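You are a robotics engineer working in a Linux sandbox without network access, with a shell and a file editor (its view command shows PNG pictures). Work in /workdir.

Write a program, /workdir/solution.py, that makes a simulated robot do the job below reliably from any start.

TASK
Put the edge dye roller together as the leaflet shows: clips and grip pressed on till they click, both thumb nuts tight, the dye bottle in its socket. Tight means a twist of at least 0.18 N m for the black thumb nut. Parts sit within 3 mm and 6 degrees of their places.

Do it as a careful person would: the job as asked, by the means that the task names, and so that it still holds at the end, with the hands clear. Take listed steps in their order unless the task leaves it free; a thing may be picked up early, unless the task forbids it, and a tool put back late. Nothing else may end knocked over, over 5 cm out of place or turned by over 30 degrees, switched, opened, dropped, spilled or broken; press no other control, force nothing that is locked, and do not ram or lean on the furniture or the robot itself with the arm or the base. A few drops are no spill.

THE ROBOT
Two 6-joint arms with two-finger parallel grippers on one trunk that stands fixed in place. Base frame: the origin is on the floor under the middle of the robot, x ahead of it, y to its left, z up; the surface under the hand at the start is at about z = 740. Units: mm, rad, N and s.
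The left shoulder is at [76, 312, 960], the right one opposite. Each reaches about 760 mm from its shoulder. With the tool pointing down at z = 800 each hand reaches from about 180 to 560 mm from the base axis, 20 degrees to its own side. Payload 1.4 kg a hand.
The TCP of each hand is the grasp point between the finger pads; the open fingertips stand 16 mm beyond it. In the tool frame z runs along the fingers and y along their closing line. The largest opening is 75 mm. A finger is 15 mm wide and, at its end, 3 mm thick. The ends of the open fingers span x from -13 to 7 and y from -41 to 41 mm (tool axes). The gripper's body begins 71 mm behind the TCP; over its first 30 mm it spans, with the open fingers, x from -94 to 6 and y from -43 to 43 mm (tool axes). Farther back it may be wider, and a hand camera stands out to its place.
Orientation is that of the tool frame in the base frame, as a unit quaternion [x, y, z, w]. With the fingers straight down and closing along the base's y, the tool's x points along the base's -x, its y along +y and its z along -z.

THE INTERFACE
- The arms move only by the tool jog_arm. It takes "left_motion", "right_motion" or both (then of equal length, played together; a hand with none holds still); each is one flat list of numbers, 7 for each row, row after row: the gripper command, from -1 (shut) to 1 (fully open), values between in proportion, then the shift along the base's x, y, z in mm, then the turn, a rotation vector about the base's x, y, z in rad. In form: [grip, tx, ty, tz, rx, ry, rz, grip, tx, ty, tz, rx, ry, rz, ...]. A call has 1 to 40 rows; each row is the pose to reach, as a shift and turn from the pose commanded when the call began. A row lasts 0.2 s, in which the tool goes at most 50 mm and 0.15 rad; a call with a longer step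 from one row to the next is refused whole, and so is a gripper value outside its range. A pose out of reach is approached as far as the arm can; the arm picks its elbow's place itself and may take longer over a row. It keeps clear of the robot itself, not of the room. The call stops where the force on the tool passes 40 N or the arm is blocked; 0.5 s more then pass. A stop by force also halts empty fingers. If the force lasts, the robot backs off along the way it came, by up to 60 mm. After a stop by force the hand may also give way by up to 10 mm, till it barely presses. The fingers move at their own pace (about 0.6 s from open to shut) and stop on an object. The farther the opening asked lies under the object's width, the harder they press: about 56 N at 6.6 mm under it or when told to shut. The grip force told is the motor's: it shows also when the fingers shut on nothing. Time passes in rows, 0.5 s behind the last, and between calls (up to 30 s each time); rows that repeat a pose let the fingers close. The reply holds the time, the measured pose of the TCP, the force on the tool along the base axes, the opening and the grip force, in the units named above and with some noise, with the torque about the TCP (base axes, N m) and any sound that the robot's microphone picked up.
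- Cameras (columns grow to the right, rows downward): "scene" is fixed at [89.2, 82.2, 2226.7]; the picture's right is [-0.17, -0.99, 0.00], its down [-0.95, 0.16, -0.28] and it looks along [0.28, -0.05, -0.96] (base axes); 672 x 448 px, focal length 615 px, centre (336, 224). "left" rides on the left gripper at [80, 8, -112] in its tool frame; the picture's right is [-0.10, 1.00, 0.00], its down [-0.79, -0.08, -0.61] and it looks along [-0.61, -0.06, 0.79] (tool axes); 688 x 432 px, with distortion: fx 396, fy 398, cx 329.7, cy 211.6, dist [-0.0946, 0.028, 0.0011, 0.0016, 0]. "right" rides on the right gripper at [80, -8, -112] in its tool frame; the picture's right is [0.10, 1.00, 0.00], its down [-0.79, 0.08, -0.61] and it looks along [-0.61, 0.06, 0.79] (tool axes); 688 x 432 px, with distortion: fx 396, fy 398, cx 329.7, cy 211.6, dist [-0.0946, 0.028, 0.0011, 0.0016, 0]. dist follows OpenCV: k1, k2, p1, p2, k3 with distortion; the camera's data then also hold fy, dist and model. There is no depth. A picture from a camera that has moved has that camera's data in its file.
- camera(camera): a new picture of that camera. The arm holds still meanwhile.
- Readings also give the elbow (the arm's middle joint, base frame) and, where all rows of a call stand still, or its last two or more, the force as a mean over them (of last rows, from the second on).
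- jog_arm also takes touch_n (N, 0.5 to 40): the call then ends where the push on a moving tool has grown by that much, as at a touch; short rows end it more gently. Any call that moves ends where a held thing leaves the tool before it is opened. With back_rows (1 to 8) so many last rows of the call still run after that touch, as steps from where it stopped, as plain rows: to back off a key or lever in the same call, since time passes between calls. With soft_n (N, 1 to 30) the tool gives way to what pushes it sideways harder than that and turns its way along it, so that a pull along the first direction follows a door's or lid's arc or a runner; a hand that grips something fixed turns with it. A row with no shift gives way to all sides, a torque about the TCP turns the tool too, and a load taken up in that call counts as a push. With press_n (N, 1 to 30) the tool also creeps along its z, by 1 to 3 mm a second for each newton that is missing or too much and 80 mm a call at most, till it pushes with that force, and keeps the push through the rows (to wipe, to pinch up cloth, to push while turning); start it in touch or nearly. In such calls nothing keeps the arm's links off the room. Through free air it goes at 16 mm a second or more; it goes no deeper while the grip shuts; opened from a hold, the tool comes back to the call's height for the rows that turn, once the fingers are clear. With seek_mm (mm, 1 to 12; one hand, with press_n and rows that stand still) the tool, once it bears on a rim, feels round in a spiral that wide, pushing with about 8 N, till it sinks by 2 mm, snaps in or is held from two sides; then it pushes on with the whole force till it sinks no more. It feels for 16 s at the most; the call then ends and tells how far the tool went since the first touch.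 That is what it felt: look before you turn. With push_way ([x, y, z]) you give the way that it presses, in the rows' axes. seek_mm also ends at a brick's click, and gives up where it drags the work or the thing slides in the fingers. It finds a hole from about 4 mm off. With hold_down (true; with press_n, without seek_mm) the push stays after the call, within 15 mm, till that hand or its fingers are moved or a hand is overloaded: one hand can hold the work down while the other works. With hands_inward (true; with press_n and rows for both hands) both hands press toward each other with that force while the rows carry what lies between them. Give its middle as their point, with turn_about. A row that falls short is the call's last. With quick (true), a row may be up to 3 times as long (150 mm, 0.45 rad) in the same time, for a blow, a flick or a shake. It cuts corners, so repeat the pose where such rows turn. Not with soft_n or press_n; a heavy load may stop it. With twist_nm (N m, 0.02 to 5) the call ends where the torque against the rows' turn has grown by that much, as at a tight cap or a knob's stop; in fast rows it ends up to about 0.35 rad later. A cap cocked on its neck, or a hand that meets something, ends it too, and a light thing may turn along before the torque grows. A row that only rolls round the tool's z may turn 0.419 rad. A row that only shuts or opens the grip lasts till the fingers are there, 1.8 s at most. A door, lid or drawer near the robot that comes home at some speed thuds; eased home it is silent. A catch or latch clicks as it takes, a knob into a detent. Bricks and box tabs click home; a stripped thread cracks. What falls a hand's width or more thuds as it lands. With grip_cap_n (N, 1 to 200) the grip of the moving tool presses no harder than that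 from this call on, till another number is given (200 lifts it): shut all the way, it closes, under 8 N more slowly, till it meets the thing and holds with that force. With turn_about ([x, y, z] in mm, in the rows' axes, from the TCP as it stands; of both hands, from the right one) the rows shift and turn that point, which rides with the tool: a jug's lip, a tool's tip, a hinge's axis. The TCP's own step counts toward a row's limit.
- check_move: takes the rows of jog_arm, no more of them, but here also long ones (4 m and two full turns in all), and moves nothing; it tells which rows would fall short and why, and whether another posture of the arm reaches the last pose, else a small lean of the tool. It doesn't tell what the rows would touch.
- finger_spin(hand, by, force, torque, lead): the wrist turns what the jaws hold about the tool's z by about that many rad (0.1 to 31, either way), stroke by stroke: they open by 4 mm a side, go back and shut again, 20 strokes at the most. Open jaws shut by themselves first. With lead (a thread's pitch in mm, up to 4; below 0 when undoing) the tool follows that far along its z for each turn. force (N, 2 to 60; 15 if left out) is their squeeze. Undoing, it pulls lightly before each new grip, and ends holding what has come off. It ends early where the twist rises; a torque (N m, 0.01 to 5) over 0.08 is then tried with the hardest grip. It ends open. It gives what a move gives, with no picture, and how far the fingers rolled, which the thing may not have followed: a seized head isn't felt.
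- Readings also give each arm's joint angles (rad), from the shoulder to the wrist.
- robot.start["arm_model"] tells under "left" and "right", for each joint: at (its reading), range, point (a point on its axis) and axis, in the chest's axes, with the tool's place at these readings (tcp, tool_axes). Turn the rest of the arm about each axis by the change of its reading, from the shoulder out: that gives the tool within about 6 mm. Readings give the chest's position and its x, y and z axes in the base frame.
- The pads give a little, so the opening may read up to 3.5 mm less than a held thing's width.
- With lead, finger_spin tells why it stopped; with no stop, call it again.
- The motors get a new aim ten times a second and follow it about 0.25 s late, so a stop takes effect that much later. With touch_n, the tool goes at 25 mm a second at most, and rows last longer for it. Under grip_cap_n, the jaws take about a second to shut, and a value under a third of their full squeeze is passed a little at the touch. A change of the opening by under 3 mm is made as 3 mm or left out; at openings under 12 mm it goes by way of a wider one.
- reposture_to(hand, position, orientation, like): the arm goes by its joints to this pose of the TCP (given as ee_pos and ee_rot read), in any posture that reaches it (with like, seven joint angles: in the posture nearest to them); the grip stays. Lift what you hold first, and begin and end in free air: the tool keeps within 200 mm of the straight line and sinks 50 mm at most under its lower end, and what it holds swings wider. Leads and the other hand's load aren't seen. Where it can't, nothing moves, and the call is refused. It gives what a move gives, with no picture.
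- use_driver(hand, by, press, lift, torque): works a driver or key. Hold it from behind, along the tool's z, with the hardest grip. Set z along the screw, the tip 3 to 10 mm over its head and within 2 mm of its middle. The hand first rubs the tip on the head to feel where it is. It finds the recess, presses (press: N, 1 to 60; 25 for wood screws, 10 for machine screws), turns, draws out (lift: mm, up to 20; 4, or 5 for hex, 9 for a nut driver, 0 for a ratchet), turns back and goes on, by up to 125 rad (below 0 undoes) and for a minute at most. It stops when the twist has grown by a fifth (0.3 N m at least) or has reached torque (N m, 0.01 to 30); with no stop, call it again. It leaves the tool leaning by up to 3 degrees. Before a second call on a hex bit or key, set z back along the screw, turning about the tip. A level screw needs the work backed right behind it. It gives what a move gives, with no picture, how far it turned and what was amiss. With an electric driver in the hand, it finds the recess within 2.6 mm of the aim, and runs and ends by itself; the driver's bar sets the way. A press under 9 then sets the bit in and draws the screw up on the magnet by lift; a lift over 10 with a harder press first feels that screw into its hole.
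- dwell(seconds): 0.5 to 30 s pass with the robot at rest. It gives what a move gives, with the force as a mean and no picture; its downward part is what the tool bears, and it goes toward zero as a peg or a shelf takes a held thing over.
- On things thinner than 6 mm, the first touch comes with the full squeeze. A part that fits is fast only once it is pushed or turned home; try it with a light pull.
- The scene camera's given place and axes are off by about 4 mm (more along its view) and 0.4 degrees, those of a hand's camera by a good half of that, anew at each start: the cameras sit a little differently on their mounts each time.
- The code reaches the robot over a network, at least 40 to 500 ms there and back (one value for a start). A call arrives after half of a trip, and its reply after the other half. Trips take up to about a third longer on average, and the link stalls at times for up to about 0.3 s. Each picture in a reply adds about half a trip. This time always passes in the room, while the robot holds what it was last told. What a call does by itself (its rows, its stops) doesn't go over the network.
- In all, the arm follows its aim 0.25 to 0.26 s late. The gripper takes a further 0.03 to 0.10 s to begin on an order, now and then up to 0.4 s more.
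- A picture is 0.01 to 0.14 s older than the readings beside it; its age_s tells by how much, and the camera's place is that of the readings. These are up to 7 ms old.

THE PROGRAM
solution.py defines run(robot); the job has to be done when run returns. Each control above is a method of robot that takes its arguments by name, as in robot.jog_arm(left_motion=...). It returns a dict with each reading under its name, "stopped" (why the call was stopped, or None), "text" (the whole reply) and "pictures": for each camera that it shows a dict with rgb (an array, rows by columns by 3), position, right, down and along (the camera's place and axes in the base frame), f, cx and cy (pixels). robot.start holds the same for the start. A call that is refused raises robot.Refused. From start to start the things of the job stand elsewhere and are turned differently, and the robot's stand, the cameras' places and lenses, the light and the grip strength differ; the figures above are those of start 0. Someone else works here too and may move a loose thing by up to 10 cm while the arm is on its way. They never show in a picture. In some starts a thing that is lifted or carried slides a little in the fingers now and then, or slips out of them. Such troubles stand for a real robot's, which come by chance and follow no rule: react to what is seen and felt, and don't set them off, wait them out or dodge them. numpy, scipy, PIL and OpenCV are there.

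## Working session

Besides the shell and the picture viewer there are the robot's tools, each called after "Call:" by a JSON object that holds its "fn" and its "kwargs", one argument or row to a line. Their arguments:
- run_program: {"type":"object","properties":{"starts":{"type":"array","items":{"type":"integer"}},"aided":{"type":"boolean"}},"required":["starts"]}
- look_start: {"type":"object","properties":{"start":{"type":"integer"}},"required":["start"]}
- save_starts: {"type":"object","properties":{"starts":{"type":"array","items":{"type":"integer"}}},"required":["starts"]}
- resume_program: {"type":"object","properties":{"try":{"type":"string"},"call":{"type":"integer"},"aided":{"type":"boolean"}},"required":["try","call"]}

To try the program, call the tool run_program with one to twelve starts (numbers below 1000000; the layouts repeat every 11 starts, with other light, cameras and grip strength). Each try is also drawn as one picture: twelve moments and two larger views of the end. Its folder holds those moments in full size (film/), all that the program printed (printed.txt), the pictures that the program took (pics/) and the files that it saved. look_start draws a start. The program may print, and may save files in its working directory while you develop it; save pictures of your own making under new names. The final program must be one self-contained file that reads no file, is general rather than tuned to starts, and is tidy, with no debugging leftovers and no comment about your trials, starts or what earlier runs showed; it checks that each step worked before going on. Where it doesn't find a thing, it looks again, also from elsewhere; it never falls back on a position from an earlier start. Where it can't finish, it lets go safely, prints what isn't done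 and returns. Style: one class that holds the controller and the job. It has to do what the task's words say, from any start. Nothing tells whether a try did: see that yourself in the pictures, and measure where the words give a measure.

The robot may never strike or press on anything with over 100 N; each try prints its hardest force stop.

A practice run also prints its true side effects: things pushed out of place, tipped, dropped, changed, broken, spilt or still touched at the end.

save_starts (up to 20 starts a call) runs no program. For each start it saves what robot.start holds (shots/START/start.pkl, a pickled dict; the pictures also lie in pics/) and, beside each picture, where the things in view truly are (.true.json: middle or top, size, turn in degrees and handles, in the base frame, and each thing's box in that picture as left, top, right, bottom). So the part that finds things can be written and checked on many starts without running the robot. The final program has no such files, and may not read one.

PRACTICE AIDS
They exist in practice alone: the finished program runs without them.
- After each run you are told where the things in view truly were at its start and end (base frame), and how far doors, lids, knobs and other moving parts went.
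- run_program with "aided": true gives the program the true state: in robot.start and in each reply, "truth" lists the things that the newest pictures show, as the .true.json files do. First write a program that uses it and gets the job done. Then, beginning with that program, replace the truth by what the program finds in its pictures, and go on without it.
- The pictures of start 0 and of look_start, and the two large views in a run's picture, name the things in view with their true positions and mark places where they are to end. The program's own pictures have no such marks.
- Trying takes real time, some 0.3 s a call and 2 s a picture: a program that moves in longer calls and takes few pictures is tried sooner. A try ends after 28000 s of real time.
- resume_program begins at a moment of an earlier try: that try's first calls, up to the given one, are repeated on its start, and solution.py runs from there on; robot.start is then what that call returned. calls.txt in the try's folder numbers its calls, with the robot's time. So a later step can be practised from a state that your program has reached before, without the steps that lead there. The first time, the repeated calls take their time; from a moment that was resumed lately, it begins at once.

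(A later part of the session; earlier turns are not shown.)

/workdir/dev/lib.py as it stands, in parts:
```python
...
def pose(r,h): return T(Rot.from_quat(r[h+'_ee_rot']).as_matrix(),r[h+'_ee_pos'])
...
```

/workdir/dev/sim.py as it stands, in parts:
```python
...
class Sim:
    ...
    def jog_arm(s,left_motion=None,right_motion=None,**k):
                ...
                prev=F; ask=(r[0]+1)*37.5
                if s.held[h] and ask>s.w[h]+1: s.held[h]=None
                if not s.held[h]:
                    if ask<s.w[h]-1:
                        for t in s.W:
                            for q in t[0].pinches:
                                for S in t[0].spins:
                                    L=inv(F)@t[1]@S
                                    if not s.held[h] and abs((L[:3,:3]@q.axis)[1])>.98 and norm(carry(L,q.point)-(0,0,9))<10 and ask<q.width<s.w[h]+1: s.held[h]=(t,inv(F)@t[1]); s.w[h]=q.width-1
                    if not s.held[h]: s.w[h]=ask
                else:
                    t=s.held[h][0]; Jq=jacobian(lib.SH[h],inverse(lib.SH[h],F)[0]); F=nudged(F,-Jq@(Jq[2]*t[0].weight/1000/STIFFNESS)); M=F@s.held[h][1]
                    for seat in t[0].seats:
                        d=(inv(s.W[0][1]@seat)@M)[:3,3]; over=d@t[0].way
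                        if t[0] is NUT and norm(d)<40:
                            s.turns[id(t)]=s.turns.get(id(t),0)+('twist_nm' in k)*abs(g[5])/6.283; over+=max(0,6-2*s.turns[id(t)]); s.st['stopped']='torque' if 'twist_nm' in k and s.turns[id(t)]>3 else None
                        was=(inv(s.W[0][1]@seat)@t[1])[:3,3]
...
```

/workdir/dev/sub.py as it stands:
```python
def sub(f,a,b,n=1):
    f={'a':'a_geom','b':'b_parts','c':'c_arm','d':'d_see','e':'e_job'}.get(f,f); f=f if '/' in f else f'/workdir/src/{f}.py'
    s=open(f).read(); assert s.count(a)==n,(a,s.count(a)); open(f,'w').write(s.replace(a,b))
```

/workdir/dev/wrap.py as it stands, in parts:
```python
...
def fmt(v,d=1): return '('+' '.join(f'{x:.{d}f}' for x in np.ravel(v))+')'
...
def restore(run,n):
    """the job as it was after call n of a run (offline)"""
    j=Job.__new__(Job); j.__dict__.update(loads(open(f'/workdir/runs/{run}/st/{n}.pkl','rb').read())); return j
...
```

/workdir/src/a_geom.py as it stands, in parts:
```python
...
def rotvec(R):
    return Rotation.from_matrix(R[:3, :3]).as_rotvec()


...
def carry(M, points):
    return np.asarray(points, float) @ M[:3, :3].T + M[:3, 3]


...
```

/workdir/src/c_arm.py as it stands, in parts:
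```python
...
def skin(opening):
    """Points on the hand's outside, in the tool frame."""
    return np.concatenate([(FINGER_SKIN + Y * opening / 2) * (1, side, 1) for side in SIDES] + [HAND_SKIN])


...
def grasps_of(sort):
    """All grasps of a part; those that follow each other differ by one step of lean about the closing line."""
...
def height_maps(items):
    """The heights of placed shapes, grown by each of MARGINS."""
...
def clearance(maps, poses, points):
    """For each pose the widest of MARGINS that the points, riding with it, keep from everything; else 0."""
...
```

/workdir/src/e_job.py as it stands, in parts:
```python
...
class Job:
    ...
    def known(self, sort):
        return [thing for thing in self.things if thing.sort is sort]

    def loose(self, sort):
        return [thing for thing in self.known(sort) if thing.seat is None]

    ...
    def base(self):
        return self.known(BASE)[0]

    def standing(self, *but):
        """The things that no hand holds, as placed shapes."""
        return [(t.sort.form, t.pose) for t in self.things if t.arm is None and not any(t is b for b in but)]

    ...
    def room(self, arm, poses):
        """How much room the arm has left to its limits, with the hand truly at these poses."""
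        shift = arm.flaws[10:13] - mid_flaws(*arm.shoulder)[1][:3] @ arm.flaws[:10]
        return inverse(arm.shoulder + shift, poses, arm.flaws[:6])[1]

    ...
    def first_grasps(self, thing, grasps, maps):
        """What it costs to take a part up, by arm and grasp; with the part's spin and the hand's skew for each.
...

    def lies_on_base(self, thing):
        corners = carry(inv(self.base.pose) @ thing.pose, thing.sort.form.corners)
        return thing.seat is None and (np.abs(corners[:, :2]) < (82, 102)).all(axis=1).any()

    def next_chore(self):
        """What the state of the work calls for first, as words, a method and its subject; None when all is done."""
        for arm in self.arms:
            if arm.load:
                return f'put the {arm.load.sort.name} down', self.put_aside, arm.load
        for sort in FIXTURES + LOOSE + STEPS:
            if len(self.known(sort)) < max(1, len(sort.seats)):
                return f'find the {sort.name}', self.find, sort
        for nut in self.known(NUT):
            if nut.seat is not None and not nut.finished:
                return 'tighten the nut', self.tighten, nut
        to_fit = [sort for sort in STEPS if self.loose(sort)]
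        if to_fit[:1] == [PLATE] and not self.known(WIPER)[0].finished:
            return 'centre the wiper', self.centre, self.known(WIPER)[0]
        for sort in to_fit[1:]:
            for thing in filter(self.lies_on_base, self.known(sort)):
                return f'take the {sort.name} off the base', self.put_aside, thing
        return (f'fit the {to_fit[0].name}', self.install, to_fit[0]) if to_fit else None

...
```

```bash
cd /workdir; cat > tmp/t40.py <<'E'
exec(open('/workdir/dev/wrap.py').read())
import re,warnings; warnings.simplefilter('ignore')
j=restore('sim8',417); j.rng=rng; t=j.loose(NUT)[0]; g=grasps_of(NUT); 
M=[height_maps([(x.sort.form,x.pose) for x in j.things if x.sort in FIXTURES]),height_maps([(x.sort.form,x.pose) for x in j.things if x.sort in FIXTURES+STEPS[:8]]),j.maps(t)]
for run in sorted(glob.glob('/workdir/runs/018_*'))+[None]:
    if run:
        n=max(int(os.path.basename(f)[:-4]) for f in glob.glob(run+'/st/[0-9]*.pkl')); o=restore(os.path.basename(run),n-20)
        for a,b in zip(j.arms,o.arms): a.flaws=b.flaws
    else:
        for a in j.arms: a.flaws=a.flaws*0
    out=[]
    for maps in M:
        c,s,k=j.first_grasps(t,g,maps); a,gi=np.unravel_index(c.argmin(),c.shape); T=t.pose@NUT.spins[s[a,gi]]@g[gi].pose@SKEWS[k[a,gi]]
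        out+=[f'| {c.min():.1f}',a,fmt(np.degrees(rotvec(SKEWS[k[a,gi]])),0),fmt(T[:3,2],2),f'r {j.room(j.arms[a],T):.2f}',clearance(maps,T[None],skin(39))]
    print(run and run[-3:],*out)
E
timeout 500 python3 tmp/t40.py
```

```text
121 | 3.3 1 (0 0 0) (0.20 0.77 -0.61) r 0.11 [4.] | 7.9 1 (0 0 0) (0.20 0.77 -0.61) r 0.10 [1.] | 7.9 1 (0 0 0) (0.20 0.77 -0.61) r 0.10 [1.]
122 | 3.7 1 (0 0 0) (0.20 0.77 -0.61) r 0.08 [4.] | 8.4 1 (0 0 0) (0.20 0.77 -0.61) r 0.09 [1.] | 8.4 1 (0 0 0) (0.20 0.77 -0.61) r 0.09 [1.]
123 | 9.0 1 (-7 0 0) (0.29 0.74 -0.61) r 0.07 [2.] | 18.8 1 (-21 0 -21) (0.35 0.52 -0.78) r 0.14 [2.] | 18.8 1 (-21 0 -21) (0.35 0.52 -0.78) r 0.14 [2.]
124 | 8.4 1 (-7 0 0) (0.29 0.74 -0.61) r 0.10 [2.] | 18.5 1 (-21 0 -21) (0.35 0.52 -0.78) r 0.17 [2.] | 18.5 1 (-21 0 -21) (0.35 0.52 -0.78) r 0.17 [2.]
125 | 7.3 1 (-7 0 0) (0.29 0.74 -0.61) r 0.21 [2.] | 18.2 1 (-21 0 -21) (0.35 0.52 -0.78) r 0.28 [2.] | 18.2 1 (-21 0 -21) (0.35 0.52 -0.78) r 0.28 [2.]
126 | 11.5 1 (-14 4 7) (0.59 0.09 -0.80) r 0.07 [2.] | 19.9 1 (-21 0 -21) (0.35 0.52 -0.78) r 0.07 [2.] | 19.9 1 (-21 0 -21) (0.35 0.52 -0.78) r 0.07 [2.]
127 | 7.7 1 (-7 0 0) (0.29 0.74 -0.61) r 0.15 [2.] | 18.2 1 (-21 0 -21) (0.35 0.52 -0.78) r 0.23 [2.] | 18.2 1 (-21 0 -21) (0.35 0.52 -0.78) r 0.23 [2.]
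128 | 7.6 1 (-7 0 0) (0.29 0.74 -0.61) r 0.16 [2.] | 18.2 1 (-21 0 -21) (0.35 0.52 -0.78) r 0.23 [2.] | 18.2 1 (-21 0 -21) (0.35 0.52 -0.78) r 0.23 [2.]
129 | 2.1 1 (0 0 0) (0.20 0.77 -0.61) r 0.28 [4.] | 6.6 1 (0 0 0) (0.20 0.77 -0.61) r 0.27 [1.] | 6.6 1 (0 0 0) (0.20 0.77 -0.61) r 0.27 [1.]
130 | 8.8 1 (-7 0 0) (0.29 0.74 -0.61) r 0.08 [2.] | 18.7 1 (-21 0 -21) (0.35 0.52 -0.78) r 0.15 [2.] | 18.7 1 (-21 0 -21) (0.35 0.52 -0.78) r 0.15 [2.]
131 | 3.1 1 (0 0 0) (0.20 0.77 -0.61) r 0.12 [4.] | 7.7 1 (0 0 0) (0.20 0.77 -0.61) r 0.11 [1.] | 7.7 1 (0 0 0) (0.20 0.77 -0.61) r 0.11 [1.]
None | 7.7 1 (-7 0 0) (0.29 0.74 -0.61) r 0.15 [2.] | 18.2 1 (-21 0 -21) (0.35 0.52 -0.78) r 0.23 [2.] | 18.2 1 (-21 0 -21) (0.35 0.52 -0.78) r 0.23 [2.]
```

```bash
cd /workdir; python3 - <<'E'
exec(open('dev/sub.py').read())
sub('e','''    def lies_on_base(self, thing):
        corners = carry(inv(self.base.pose) @ thing.pose, thing.sort.form.corners)
        return thing.seat is None and (np.abs(corners[:, :2]) < (82, 102)).all(axis=1).any()
''','''    def lies_on_base(self, thing):
        corners = carry(inv(self.base.pose) @ thing.pose, thing.sort.form.corners)
        return (np.abs(corners[:, :2]) < (82, 102)).all(axis=1).any()

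    def gets_hemmed_in(self, thing):
        """Whether a loose part will be much harder to take once the plate and the fence are on."""
        if thing.sort not in LOOSE or self.setbacks > 2 or norm((thing.pose - self.base.pose)[:2, 3]) > 200:
            return False
        coming = [(sort.form, self.base.pose @ sort.seats[0]) for sort in (PLATE, FENCE)]
        now, later = (self.first_grasps(thing, grasps_of(thing.sort), height_maps(self.standing(thing) + more))[0].min()
                      for more in ([], coming))
        return later > now + 4
''')
sub('e','''            for thing in filter(self.lies_on_base, self.known(sort)):
                return f'take the {sort.name} off the base', self.put_aside, thing
''','''            for thing in self.loose(sort):
                if self.lies_on_base(thing) or to_fit[0] is PLATE and self.gets_hemmed_in(thing):
                    return f'move the {sort.name} out of the way', self.put_aside, thing
''')
E
sed -i 's/>.98 and norm/>.9 and norm/' dev/sim.py
(timeout 400 python3 dev/sim.py 6 380 > tmp/s3.txt 2>&1 &); timeout 400 python3 dev/sim.py 8 380 > tmp/s8.txt 2>&1; sleep 10; grep -E 'MISHAP|== move|END|Trace|Error' runs/sim6/log.txt runs/sim8/log.txt | cut -c1-200; cat solution.py
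```

```text
runs/sim6/log.txt:[37 94s] == move the bottle out of the way
runs/sim6/log.txt:[501 1078s] END cpu 57
runs/sim8/log.txt:[175 350s] MISHAP the wiper does not seem to sit
runs/sim8/log.txt:[268 547s] == move the nut out of the way
runs/sim8/log.txt:[526 1159s] END cpu 67
exec(open('/workdir/dev/wrap.py').read())
def run(robot):
    j=Dev(robot); j.go(j.work,3300)
```

```bash
cd /workdir; rm -rf old/src_019; cp -r src old/src_019; df -h . | tail -1; du -sh runs
```

```text
/dev/vda        252G   16G   66G  19% /
14G	runs
```

Call:
{"fn": "run_program", "kwargs": {
  "starts": [132,133,134,135,136,137,138,139,140,141,142]
}}

```text
start 132: the program ran to its end; ended at 1788 s after 678 calls; force stops 0; side effects: none; picture: runs/019_start132/film.png
truly, at the start (base frame, mm): dye trough middle [550.0, 440.0, 759.0], turned 3.0 degrees; small dye bottle middle [471.0, 356.0, 797.0], turned 77.0 degrees; bearing cheek middle [480.0, 293.0, 772.0], turned -100.0 degrees; bearing cheek middle [470.0, 233.0, 772.0], turned -100.0 degrees; black wiper bar middle [562.0, 238.0, 761.0], turned -100.0 degrees; brass roller middle [497.0, -286.0, 781.0], turned -180.0 degrees; steel work plate middle [547.0, -423.0, 763.0], turned -90.0 degrees; blue guide fence middle [548.0, -497.0, 771.0], turned -90.0 degrees; red bearing clip middle [428.0, 35.0, 747.0], turned 153.0 degrees; red bearing clip middle [653.0, 175.0, 747.0], turned -17.0 degrees; black turning grip middle [586.0, -241.0, 765.0], turned -90.0 degrees; black thumb nut middle [352.0, -235.0, 752.0], turned -77.0 degrees; black thumb nut middle [682.0, -122.0, 752.0], turned -34.0 degrees; roller rest middle [547.0, -372.0, 762.0], turned -90.0 degrees; roller parts board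 middle [505.0, 263.0, 750.0], turned -100.0 degrees
truly, at the end (base frame, mm): dye trough middle [532.0, -49.0, 766.0], turned -90.0 degrees; small dye bottle middle [563.0, 28.0, 801.0], turned 62.0 degrees; bearing cheek middle [533.0, -14.0, 775.0], turned -90.0 degrees; bearing cheek middle [533.0, -87.0, 775.0], turned -90.0 degrees; black wiper bar middle [559.0, -49.0, 794.0], turned -90.0 degrees; brass roller middle [525.0, -59.0, 788.0], turned 180.0 degrees; steel work plate middle [534.0, -38.0, 811.0], turned -90.0 degrees; blue guide fence middle [534.0, -24.0, 823.0], turned -90.0 degrees; red bearing clip middle [525.0, -14.0, 800.0], turned -90.0 degrees; red bearing clip middle [525.0, -87.0, 800.0], turned -89.0 degrees; black turning grip middle [524.0, -110.0, 788.0], turned 178.0 degrees; black thumb nut middle [463.0, -22.0, 830.0], turned -29.0 degrees; black thumb nut middle [603.0, -22.0, 830.0], turned -30.0 degrees
While trying to fit the wiper: the wiper does not seem to sit.
While trying to fit the nut: the nut is not where it was.

start 133: the program ran to its end; ended at 1479 s after 651 calls; force stops 0; side effects: none; picture: runs/019_start133/film.png
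truly, at the start (base frame, mm): dye trough middle [259.0, 140.0, 754.0], turned -148.0 degrees; small dye bottle middle [390.0, -31.0, 756.0], turned -178.0 degrees; bearing cheek middle [548.0, 149.0, 772.0], turned -105.0 degrees; bearing cheek middle [533.0, 91.0, 772.0], turned -105.0 degrees; black wiper bar middle [625.0, 87.0, 761.0], turned -105.0 degrees; brass roller middle [427.0, -437.0, 781.0], turned 166.0 degrees; steel work plate middle [442.0, -582.0, 763.0], turned -104.0 degrees; blue guide fence middle [425.0, -654.0, 771.0], turned -104.0 degrees; red bearing clip middle [446.0, -318.0, 747.0], turned 143.0 degrees; red bearing clip middle [655.0, 43.0, 747.0], turned 115.0 degrees; black turning grip middle [524.0, -415.0, 765.0], turned -104.0 degrees; black thumb nut middle [344.0, -206.0, 752.0], turned -35.0 degrees; black thumb nut middle [667.0, -337.0, 752.0], turned -46.0 degrees; roller rest middle [454.0, -533.0, 762.0], turned -104.0 degrees
truly, at the end (base frame, mm): dye trough middle [483.0, -201.0, 766.0], turned 90.0 degrees; small dye bottle middle [514.0, -121.0, 801.0], turned 156.0 degrees; bearing cheek middle [483.0, -237.0, 775.0], turned -90.0 degrees; bearing cheek middle [483.0, -163.0, 775.0], turned -90.0 degrees; black wiper bar middle [509.0, -200.0, 794.0], turned -90.0 degrees; brass roller middle [475.0, -207.0, 788.0], turned 178.0 degrees; steel work plate middle [484.0, -189.0, 811.0], turned -90.0 degrees; blue guide fence middle [484.0, -173.0, 823.0], turned -90.0 degrees; red bearing clip middle [475.0, -237.0, 800.0], turned 91.0 degrees; red bearing clip middle [475.0, -161.0, 800.0], turned 90.0 degrees; black turning grip middle [475.0, -258.0, 788.0], turned 146.0 degrees; black thumb nut middle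 [413.0, -172.0, 830.0], turned 137.0 degrees; black thumb nut middle [553.0, -172.0, 830.0], turned -57.0 degrees; roller rest middle [454.0, -533.0, 762.0], turned -104.0 degrees
While trying to fit the cheek: the cheek does not seem to sit.
While trying to fit the clip: the clip does not go in.

start 134: the program ran to its end; ended at 1653 s after 703 calls; force stops 0; side effects: none; picture: runs/019_start134/film.png
truly, at the start (base frame, mm): dye trough middle [398.0, 382.0, 763.0], turned 158.0 degrees; small dye bottle middle [503.0, 533.0, 756.0], turned 19.0 degrees; bearing cheek middle [473.0, 322.0, 772.0], turned -71.0 degrees; bearing cheek middle [492.0, 265.0, 772.0], turned -71.0 degrees; black wiper bar middle [571.0, 313.0, 761.0], turned -71.0 degrees; brass roller middle [534.0, -246.0, 781.0], turned 158.0 degrees; steel work plate middle [529.0, -392.0, 763.0], turned -112.0 degrees; blue guide fence middle [501.0, -461.0, 771.0], turned -112.0 degrees; red bearing clip middle [660.0, -21.0, 747.0], turned 33.0 degrees; red bearing clip middle [526.0, -1.0, 759.0], turned 98.0 degrees; black turning grip middle [634.0, -238.0, 765.0], turned -112.0 degrees; black thumb nut middle [362.0, -116.0, 752.0], turned -31.0 degrees; black thumb nut middle [364.0, -20.0, 752.0], turned 111.0 degrees; roller parts board middle [510.0, 308.0, 750.0], turned -71.0 degrees; roller rest middle [548.0, -344.0, 762.0], turned -112.0 degrees
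truly, at the end (base frame, mm): dye trough middle [532.0, 0.0, 766.0], turned 90.0 degrees; small dye bottle middle [564.0, 78.0, 801.0], turned -41.0 degrees; bearing cheek middle [533.0, -37.0, 775.0], turned -90.0 degrees; bearing cheek middle [533.0, 37.0, 775.0], turned -90.0 degrees; black wiper bar middle [559.0, 2.0, 794.0], turned -90.0 degrees; brass roller middle [525.0, -9.0, 788.0], turned 179.0 degrees; steel work plate middle [534.0, 12.0, 811.0], turned -90.0 degrees; blue guide fence middle [534.0, 27.0, 823.0], turned -90.0 degrees; red bearing clip middle [525.0, -37.0, 800.0], turned -90.0 degrees; red bearing clip middle [525.0, 37.0, 800.0], turned -90.0 degrees; black turning grip middle [525.0, -59.0, 788.0], turned 1.0 degrees; black thumb nut middle [603.0, 28.0, 830.0], turned -42.0 degrees; black thumb nut middle [463.0, 28.0, 830.0], turned 143.0 degrees

start 135: the program ran to its end; ended at 1345 s after 597 calls; force stops 0; side effects: none; picture: runs/019_start135/film.png
truly, at the start (base frame, mm): dye trough middle [500.0, 471.0, 754.0], turned -37.0 degrees; small dye bottle middle [734.0, 278.0, 789.0], turned -108.0 degrees; bearing cheek middle [529.0, 266.0, 772.0], turned -92.0 degrees; bearing cheek middle [527.0, 206.0, 772.0], turned -92.0 degrees; black wiper bar middle [617.0, 222.0, 761.0], turned -92.0 degrees; brass roller middle [417.0, -236.0, 781.0], turned 171.0 degrees; steel work plate middle [444.0, -379.0, 763.0], turned -99.0 degrees; blue guide fence middle [432.0, -452.0, 771.0], turned -99.0 degrees; red bearing clip middle [662.0, 180.0, 747.0], turned -27.0 degrees; red bearing clip middle [428.0, 284.0, 747.0], turned 176.0 degrees; black turning grip middle [512.0, -205.0,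 765.0], turned -99.0 degrees; black thumb nut middle [585.0, -581.0, 752.0], turned -7.0 degrees; black thumb nut middle [703.0, -226.0, 752.0], turned -65.0 degrees; roller rest middle [452.0, -328.0, 762.0], turned -99.0 degrees
truly, at the end (base frame, mm): dye trough middle [533.0, -50.0, 766.0], turned -90.0 degrees; small dye bottle middle [564.0, 28.0, 801.0], turned -154.0 degrees; bearing cheek middle [533.0, -87.0, 775.0], turned -90.0 degrees; bearing cheek middle [533.0, -14.0, 775.0], turned -90.0 degrees; black wiper bar middle [559.0, -52.0, 794.0], turned -90.0 degrees; brass roller middle [525.0, -59.0, 788.0], turned 180.0 degrees; steel work plate middle [533.0, -38.0, 811.0], turned -90.0 degrees; blue guide fence middle [532.0, -23.0, 823.0], turned -90.0 degrees; red bearing clip middle [525.0, -87.0, 800.0], turned -90.0 degrees; red bearing clip middle [525.0, -14.0, 800.0], turned 90.0 degrees; black turning grip middle [525.0, -110.0, 788.0], turned 4.0 degrees; black thumb nut middle [463.0, -22.0, 830.0], turned 41.0 degrees; black thumb nut middle [603.0, -22.0, 830.0], turned -69.0 degrees

start 136: the program ran to its end; ended at 1808 s after 674 calls; force stops 0; side effects: none; picture: runs/019_start136/film.png
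truly, at the start (base frame, mm): dye trough middle [701.0, 373.0, 754.0], turned -147.0 degrees; small dye bottle middle [656.0, 231.0, 789.0], turned 147.0 degrees; bearing cheek middle [467.0, 266.0, 772.0], turned -94.0 degrees; bearing cheek middle [463.0, 206.0, 772.0], turned -94.0 degrees; black wiper bar middle [554.0, 220.0, 761.0], turned -94.0 degrees; brass roller middle [380.0, -271.0, 781.0], turned 173.0 degrees; steel work plate middle [413.0, -413.0, 763.0], turned -97.0 degrees; blue guide fence middle [404.0, -487.0, 771.0], turned -97.0 degrees; red bearing clip middle [576.0, 418.0, 747.0], turned -70.0 degrees; red bearing clip middle [406.0, 68.0, 747.0], turned 77.0 degrees; black turning grip middle [474.0, -237.0, 765.0], turned -97.0 degrees; black thumb nut middle [379.0, -62.0, 752.0], turned 152.0 degrees; black thumb nut middle [404.0, -159.0, 752.0], turned -92.0 degrees; roller rest middle [419.0, -362.0, 762.0], turned -97.0 degrees; roller parts board middle [495.0, 239.0, 750.0], turned -94.0 degrees
truly, at the end (base frame, mm): dye trough middle [532.0, -49.0, 766.0], turned 90.0 degrees; small dye bottle middle [563.0, 29.0, 801.0], turned 102.0 degrees; bearing cheek middle [533.0, -86.0, 775.0], turned -90.0 degrees; bearing cheek middle [533.0, -14.0, 775.0], turned -90.0 degrees; black wiper bar middle [559.0, -51.0, 794.0], turned -90.0 degrees; brass roller middle [525.0, -58.0, 788.0], turned 180.0 degrees; steel work plate middle [534.0, -39.0, 811.0], turned -90.0 degrees; blue guide fence middle [534.0, -24.0, 823.0], turned -90.0 degrees; red bearing clip middle [525.0, -14.0, 800.0], turned -91.0 degrees; red bearing clip middle [525.0, -86.0, 800.0], turned 89.0 degrees; black turning grip middle [525.0, -109.0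, 788.0], turned 170.0 degrees; black thumb nut middle [463.0, -22.0, 830.0], turned 109.0 degrees; black thumb nut middle [603.0, -22.0, 830.0], turned -2.0 degrees
While trying to fit the nut: the nut does not seem to sit.
While trying to fit the nut: the nut is not where it was.

start 137: the program ran to its end; ended at 1424 s after 609 calls; force stops 0; side effects: none; picture: runs/019_start137/film.png
truly, at the start (base frame, mm): dye trough middle [546.0, 399.0, 763.0], turned -47.0 degrees; small dye bottle middle [756.0, 382.0, 789.0], turned -171.0 degrees; bearing cheek middle [503.0, 292.0, 772.0], turned -91.0 degrees; bearing cheek middle [502.0, 232.0, 772.0], turned -91.0 degrees; black wiper bar middle [592.0, 251.0, 761.0], turned -91.0 degrees; brass roller middle [505.0, -296.0, 781.0], turned 159.0 degrees; steel work plate middle [502.0, -442.0, 763.0], turned -111.0 degrees; blue guide fence middle [475.0, -511.0, 771.0], turned -111.0 degrees; red bearing clip middle [407.0, 247.0, 747.0], turned 120.0 degrees; red bearing clip middle [669.0, -50.0, 747.0], turned 153.0 degrees; black turning grip middle [605.0, -287.0, 765.0], turned -111.0 degrees; black thumb nut middle [662.0, 104.0, 752.0], turned -11.0 degrees; black thumb nut middle [387.0, -67.0, 752.0], turned 148.0 degrees; roller rest middle [520.0, -394.0, 762.0], turned -111.0 degrees; roller parts board middle [533.0, 267.0, 750.0], turned -91.0 degrees
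truly, at the end (base frame, mm): dye trough middle [534.0, -50.0, 766.0], turned -90.0 degrees; small dye bottle middle [564.0, 28.0, 801.0], turned 144.0 degrees; bearing cheek middle [533.0, -14.0, 775.0], turned -90.0 degrees; bearing cheek middle [533.0, -86.0, 775.0], turned -90.0 degrees; black wiper bar middle [559.0, -50.0, 794.0], turned -90.0 degrees; brass roller middle [525.0, -58.0, 788.0], turned 180.0 degrees; steel work plate middle [533.0, -38.0, 811.0], turned -90.0 degrees; blue guide fence middle [534.0, -23.0, 823.0], turned -90.0 degrees; red bearing clip middle [525.0, -14.0, 800.0], turned 90.0 degrees; red bearing clip middle [525.0, -86.0, 800.0], turned 89.0 degrees; black turning grip middle [524.0, -109.0, 788.0], turned 179.0 degrees; black thumb nut middle [603.0, -22.0, 830.0], turned -71.0 degrees; black thumb nut middle [463.0, -22.0, 830.0], turned 75.0 degrees

start 138: the program ran to its end; ended at 1426 s after 643 calls; force stops 0; side effects: none; picture: runs/019_start138/film.png
truly, at the start (base frame, mm): dye trough middle [652.0, 233.0, 754.0], turned -86.0 degrees; small dye bottle middle [470.0, 131.0, 768.0], turned 14.0 degrees; bearing cheek middle [398.0, 354.0, 772.0], turned -80.0 degrees; bearing cheek middle [409.0, 295.0, 772.0], turned -80.0 degrees; black wiper bar middle [494.0, 330.0, 761.0], turned -80.0 degrees; brass roller middle [416.0, -182.0, 781.0], turned 152.0 degrees; steel work plate middle [396.0, -326.0, 763.0], turned -118.0 degrees; blue guide fence middle [361.0, -392.0, 771.0], turned -118.0 degrees; red bearing clip middle [426.0, 52.0, 747.0], turned -35.0 degrees; red bearing clip middle [424.0, 232.0, 756.0], turned 30.0 degrees; black turning grip middle [516.0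, -184.0, 765.0], turned -118.0 degrees; black thumb nut middle [682.0, 114.0, 752.0], turned -48.0 degrees; black thumb nut middle [654.0, -62.0, 752.0], turned -104.0 degrees; roller parts board middle [432.0, 334.0, 750.0], turned -80.0 degrees; roller rest middle [419.0, -281.0, 762.0], turned -118.0 degrees
truly, at the end (base frame, mm): dye trough middle [532.0, 49.0, 766.0], turned -90.0 degrees; small dye bottle middle [564.0, 128.0, 801.0], turned 25.0 degrees; bearing cheek middle [533.0, 14.0, 775.0], turned -90.0 degrees; bearing cheek middle [533.0, 86.0, 775.0], turned -90.0 degrees; black wiper bar middle [558.0, 50.0, 794.0], turned -90.0 degrees; brass roller middle [525.0, 42.0, 788.0], turned 180.0 degrees; steel work plate middle [534.0, 62.0, 811.0], turned -90.0 degrees; blue guide fence middle [534.0, 77.0, 823.0], turned -91.0 degrees; red bearing clip middle [525.0, 14.0, 800.0], turned -90.0 degrees; red bearing clip middle [525.0, 86.0, 800.0], turned 90.0 degrees; black turning grip middle [524.0, -9.0, 788.0], turned 178.0 degrees; black thumb nut middle [603.0, 78.0, 830.0], turned -75.0 degrees; black thumb nut middle [463.0, 78.0, 830.0], turned -72.0 degrees
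While trying to tighten the nut: the fingers have come off the nut.
While trying to tighten the nut: the fingers have come off the nut.

start 139: the program ran to its end; ended at 55 s after 19 calls; force stops 0; side effects: none; picture: runs/019_start139/film.png
truly, at the start (base frame, mm): dye trough middle [440.0, 486.0, 763.0], turned -166.0 degrees; small dye bottle middle [707.0, 416.0, 789.0], turned -98.0 degrees; bearing cheek middle [489.0, 373.0, 772.0], turned -92.0 degrees; bearing cheek middle [486.0, 313.0, 772.0], turned -92.0 degrees; black wiper bar middle [577.0, 329.0, 761.0], turned -92.0 degrees; brass roller middle [430.0, -175.0, 781.0], turned -176.0 degrees; steel work plate middle [489.0, -308.0, 763.0], turned -86.0 degrees; blue guide fence middle [494.0, -383.0, 771.0], turned -86.0 degrees; red bearing clip middle [503.0, 173.0, 747.0], turned -104.0 degrees; red bearing clip middle [630.0, 168.0, 747.0], turned 48.0 degrees; black turning grip middle [517.0, -124.0, 765.0], turned -86.0 degrees; black thumb nut middle [530.0, -494.0, 752.0], turned -33.0 degrees; black thumb nut middle [735.0, -214.0, 752.0], turned 127.0 degrees; roller rest middle [485.0, -258.0, 762.0], turned -86.0 degrees; roller parts board middle [518.0, 347.0, 750.0], turned -92.0 degrees
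truly, at the end (base frame, mm): dye trough middle [440.0, 486.0, 763.0], turned -166.0 degrees; small dye bottle middle [707.0, 416.0, 789.0], turned -98.0 degrees; bearing cheek middle [489.0, 373.0, 772.0], turned -92.0 degrees; bearing cheek middle [486.0, 313.0, 772.0], turned -92.0 degrees; black wiper bar middle [577.0, 329.0, 761.0], turned -92.0 degrees; brass roller middle [430.0, -175.0, 781.0], turned -176.0 degrees; steel work plate middle [489.0, -308.0, 763.0], turned -86.0 degrees; blue guide fence middle [494.0, -383.0, 771.0], turned -86.0 degrees; red bearing clip middle [503.0, 173.0, 747.0], turned -104.0 degrees; red bearing clip middle [630.0, 168.0, 747.0], turned 48.0 degrees; black turning grip middle [517.0, -124.0, 765.0], turned -86.0 degrees; black thumb nut middle [530.0, -494.0, 752.0], turned -33.0 degrees; black thumb nut middle [735.0, -214.0, 752.0], turned 127.0 degrees
While trying to find the trough: a place cannot be looked at.
While trying to find the trough: a place cannot be looked at.
While trying to find the trough: a place cannot be looked at.
Could not find the trough. Not done: trough, cheek, roller, wiper, clip, grip, plate, fence, nut, bottle.

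start 140: the program ran to its end; ended at 2006 s after 834 calls; force stops 0; side effects: none; picture: runs/019_start140/film.png
truly, at the start (base frame, mm): dye trough middle [364.0, 333.0, 763.0], turned 103.0 degrees; small dye bottle middle [673.0, 212.0, 789.0], turned 105.0 degrees; bearing cheek middle [447.0, 252.0, 772.0], turned -75.0 degrees; bearing cheek middle [463.0, 194.0, 772.0], turned -75.0 degrees; black wiper bar middle [544.0, 237.0, 761.0], turned -75.0 degrees; brass roller middle [409.0, -231.0, 781.0], turned 167.0 degrees; steel work plate middle [425.0, -376.0, 763.0], turned -103.0 degrees; blue guide fence middle [407.0, -448.0, 771.0], turned -103.0 degrees; red bearing clip middle [418.0, 8.0, 747.0], turned -54.0 degrees; red bearing clip middle [552.0, 435.0, 747.0], turned 111.0 degrees; black turning grip middle [506.0, -208.0, 765.0], turned -103.0 degrees; black thumb nut middle [650.0, -57.0, 752.0], turned 107.0 degrees; black thumb nut middle [616.0, -237.0, 752.0], turned -159.0 degrees; roller rest middle [437.0, -326.0, 762.0], turned -103.0 degrees; roller parts board middle [482.0, 236.0, 750.0], turned -75.0 degrees
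truly, at the end (base frame, mm): dye trough middle [533.0, -49.0, 766.0], turned -90.0 degrees; small dye bottle middle [563.0, 29.0, 801.0], turned 59.0 degrees; bearing cheek middle [533.0, -86.0, 775.0], turned -90.0 degrees; bearing cheek middle [533.0, -14.0, 775.0], turned -90.0 degrees; black wiper bar middle [558.0, -50.0, 794.0], turned 90.0 degrees; brass roller middle [525.0, -58.0, 788.0], turned 180.0 degrees; steel work plate middle [532.0, -39.0, 811.0], turned -91.0 degrees; blue guide fence middle [532.0, -24.0, 823.0], turned -91.0 degrees; red bearing clip middle [525.0, -86.0, 800.0], turned -89.0 degrees; red bearing clip middle [525.0, -14.0, 800.0], turned 90.0 degrees; black turning grip middle [525.0, -109.0, 788.0], turned 0.0 degrees; black thumb nut middle [463.0, -22.0, 830.0], turned 82.0 degrees; black thumb nut middle [603.0, -22.0, 830.0], turned -135.0 degrees
While trying to fit the wiper: the wiper does not go in.
While trying to fit the nut: the nut does not seem to sit.
While trying to fit the nut: the nut is not where it was.
While trying to fit the nut: the nut has slipped out.

start 141: the program ran to its end; ended at 1605 s after 671 calls; force stops 0; side effects: none; picture: runs/019_start141/film.png
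truly, at the start (base frame, mm): dye trough middle [348.0, 356.0, 754.0], turned 119.0 degrees; small dye bottle middle [547.0, 551.0, 789.0], turned -63.0 degrees; bearing cheek middle [508.0, 375.0, 772.0], turned -90.0 degrees; bearing cheek middle [508.0, 315.0, 772.0], turned -90.0 degrees; black wiper bar middle [598.0, 335.0, 761.0], turned -90.0 degrees; brass roller middle [435.0, -165.0, 781.0], turned -179.0 degrees; steel work plate middle [488.0, -300.0, 763.0], turned -89.0 degrees; blue guide fence middle [489.0, -375.0, 771.0], turned -89.0 degrees; red bearing clip middle [432.0, 280.0, 747.0], turned 169.0 degrees; red bearing clip middle [667.0, 241.0, 747.0], turned -138.0 degrees; black turning grip middle [524.0, -118.0, 765.0], turned -89.0 degrees; black thumb nut middle [351.0, -14.0, 752.0], turned 19.0 degrees; black thumb nut middle [690.0, -75.0, 752.0], turned -8.0 degrees; roller rest middle [487.0, -249.0, 762.0], turned -89.0 degrees; roller parts board middle [538.0, 350.0, 750.0], turned -90.0 degrees
truly, at the end (base frame, mm): small dye bottle middle [562.0, 129.0, 801.0], turned -109.0 degrees; bearing cheek middle [533.0, 13.0, 775.0], turned -90.0 degrees; bearing cheek middle [533.0, 86.0, 775.0], turned -90.0 degrees; black wiper bar middle [559.0, 51.0, 794.0], turned -90.0 degrees; brass roller middle [525.0, 42.0, 788.0], turned 179.0 degrees; steel work plate middle [533.0, 62.0, 811.0], turned -90.0 degrees; blue guide fence middle [533.0, 77.0, 823.0], turned -90.0 degrees; red bearing clip middle [525.0, 13.0, 800.0], turned -91.0 degrees; red bearing clip middle [525.0, 86.0, 800.0], turned -90.0 degrees; black turning grip middle [524.0, -9.0, 788.0], turned 178.0 degrees; black thumb nut middle [463.0, 78.0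, 830.0], turned -38.0 degrees; black thumb nut middle [603.0, 78.0, 830.0], turned 117.0 degrees
While trying to fit the trough: the trough is not where it was.

start 142: the program ran to its end; ended at 1325 s after 564 calls; force stops 0; side effects: none; picture: runs/019_start142/film.png
truly, at the start (base frame, mm): dye trough middle [670.0, 349.0, 754.0], turned -100.0 degrees; small dye bottle middle [319.0, 294.0, 789.0], turned -51.0 degrees; bearing cheek middle [463.0, 554.0, 772.0], turned -86.0 degrees; bearing cheek middle [466.0, 495.0, 772.0], turned -86.0 degrees; black wiper bar middle [555.0, 520.0, 761.0], turned -86.0 degrees; brass roller middle [530.0, -15.0, 781.0], turned 157.0 degrees; steel work plate middle [522.0, -161.0, 763.0], turned -113.0 degrees; blue guide fence middle [493.0, -229.0, 771.0], turned -113.0 degrees; red bearing clip middle [384.0, 602.0, 747.0], turned 66.0 degrees; red bearing clip middle [423.0, 368.0, 748.0], turned 51.0 degrees; black turning grip middle [630.0, -9.0, 765.0], turned -113.0 degrees; black thumb nut middle [661.0, -49.0, 761.0], turned 64.0 degrees; black thumb nut middle [591.0, 104.0, 752.0], turned 33.0 degrees; roller parts board middle [494.0, 531.0, 750.0], turned -86.0 degrees; roller rest middle [542.0, -114.0, 762.0], turned -113.0 degrees
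truly, at the end (base frame, mm): dye trough middle [482.0, 201.0, 766.0], turned -90.0 degrees; small dye bottle middle [513.0, 278.0, 801.0], turned 114.0 degrees; bearing cheek middle [483.0, 163.0, 775.0], turned -90.0 degrees; black wiper bar middle [509.0, 201.0, 794.0], turned -90.0 degrees; brass roller middle [475.0, 193.0, 788.0], turned 179.0 degrees; steel work plate middle [484.0, 211.0, 811.0], turned -90.0 degrees; blue guide fence middle [482.0, 227.0, 823.0], turned -90.0 degrees; red bearing clip middle [475.0, 237.0, 800.0], turned 89.0 degrees; red bearing clip middle [475.0, 163.0, 800.0], turned 89.0 degrees; black turning grip middle [475.0, 142.0, 788.0], turned 0.0 degrees; black thumb nut middle [553.0, 228.0, 830.0], turned 6.0 degrees; black thumb nut middle [413.0, 228.0, 830.0], turned -39.0 degrees; roller parts board middle [494.0, 531.0, 750.0], turned -86.0 degrees
```

```bash
cd /workdir; cat runs/019_start139/log.txt | cut -c1-200; for s in 132 133 136 138 140 141; do echo == $s; grep -n -E 'MISHAP|== move|END|centre wiper|slide' runs/019_start$s/log.txt | cut -c1-150; done
```

```text
[0 0s] == find the base
       pic5 l
[5 14s] recognise base (571 49 784) 45 0.70 (583.4 48.5 740.3)(-0.0 -0.3 -0.2) 
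       base:0.70(12.3 -1.8 0.3)24.0
[5 14s] FOUND base (580.5 46.6 740.0)(-1.3 -0.0 -0.0)
[5 14s] == find the parts board
       pic7 l base:0.70(-2.6 1.1 -4.0)0.4
[7 18s] recognise parts board (505 345 750) 45 0.67 (519.7 345.3 739.6)(-3.4 -0.0 -0.0) 
       parts b:0.67(4.8 -1.7 -0.4)3.4
[7 18s] FOUND parts board (519.4 345.6 740.0)(-3.3 -0.0 0.0)
[7 18s] == find the roller rest
       pic10 r
[10 27s] recognise roller rest (475 -255 762) 45 0.64 (484.5 -254.5 738.0)(4.0 0.4 0.6) 
       roller :0.64(1.7 -5.2 -2.0)2.1
[10 27s] FOUND roller rest (485.8 -255.6 740.0)(4.2 -0.0 0.0)
[10 27s] == find the bottle
       pic13 l
[13 37s] recognise bottle (696 418 788) 45 0.54 (711.4 413.2 738.2)(-1.1 -0.3 0.1) 
       bottle:0.54(6.8 0.4 -1.9)0.2
       pic15 l parts b:0.58(2.6 2.3 -2.6)0.8 wiper:0.52(-0.4 -1.6 0.5)1.1 bottle:0.53(-0.1 -0.0 1.1)0.1
[15 40s] FOUND bottle (708.5 413.8 740.1)(-0.0 -0.0 -0.1)
[15 40s] == find the trough
[15 40s] MISHAP a place cannot be looked at
[16 44s] == find the trough
[16 44s] MISHAP a place cannot be looked at
[17 47s] == find the trough
[17 47s] MISHAP a place cannot be looked at
[19 55s] END cpu 9
[19 55s] left flaws (-0.4 -0.5 0.2 0.5 0.1 0.3)
[19 55s] right flaws (0.1 0.1 -0.3 -0.2 -0.5 0.2)
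== 132
153:[186 445s] MISHAP the wiper does not seem to sit
289:[404 955s] centre wiper 0 (0.0 1.6 -0.1)(-0.1 1.5 0.0) 0.41 1.8
378:[534 1345s] MISHAP the nut is not where it was
470:[678 1788s] END cpu 77
== 133
131:[165 355s] MISHAP the cheek does not seem to sit
227:[298 615s] MISHAP the clip does not go in
302:[418 847s] centre wiper 0 (0.2 0.2 0.0)(-0.1 1.2 0.1) 0.49 1.7
455:[651 1479s] END cpu 67
== 136
178:[225 536s] slide -1.7 0.0 -0.23
180:[227 541s] slide -2.04 0.0 0.69
264:[359 846s] centre wiper 0 (-0.1 -1.0 -0.0)(0.0 1.2 0.1) 0.38 1.84
323:[445 1041s] MISHAP the nut does not seem to sit
328:[449 1061s] MISHAP the nut is not where it was
470:[674 1808s] END cpu 74
== 138
54:[37 108s] == move the bottle out of the way
237:[311 600s] centre wiper 0 (0.0 -0.1 -0.0)(-0.0 -0.4 -0.2) 0.47 1.84
376:[527 1114s] MISHAP the fingers have come off the nut
387:[548 1156s] MISHAP the fingers have come off the nut
445:[643 1426s] END cpu 59
== 140
200:[259 606s] MISHAP the wiper does not go in
231:[307 709s] slide 2.13 0.0 -0.8
232:[308 712s] slide 2.13 -0.44 -0.79
233:[309 715s] slide 2.13 -0.88 0.69
235:[311 719s] slide 1.82 0.0 -0.72
236:[312 722s] slide 1.82 -0.41 -0.76
237:[313 725s] slide 1.82 -0.84 0.2
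310:[429 957s] centre wiper 0 (0.1 0.0 -0.1)(0.0 0.2 -0.1) 0.36 1.82
391:[553 1214s] MISHAP the nut does not seem to sit
398:[559 1237s] MISHAP the nut is not where it was
463:[658 1546s] MISHAP the nut has slipped out
575:[834 2006s] END cpu 95
== 141
60:[39 122s] MISHAP the trough is not where it was
284:[387 808s] centre wiper 0 (0.1 0.8 0.1)(-0.0 0.6 -0.2) 0.53 1.82
462:[671 1605s] END cpu 74
```

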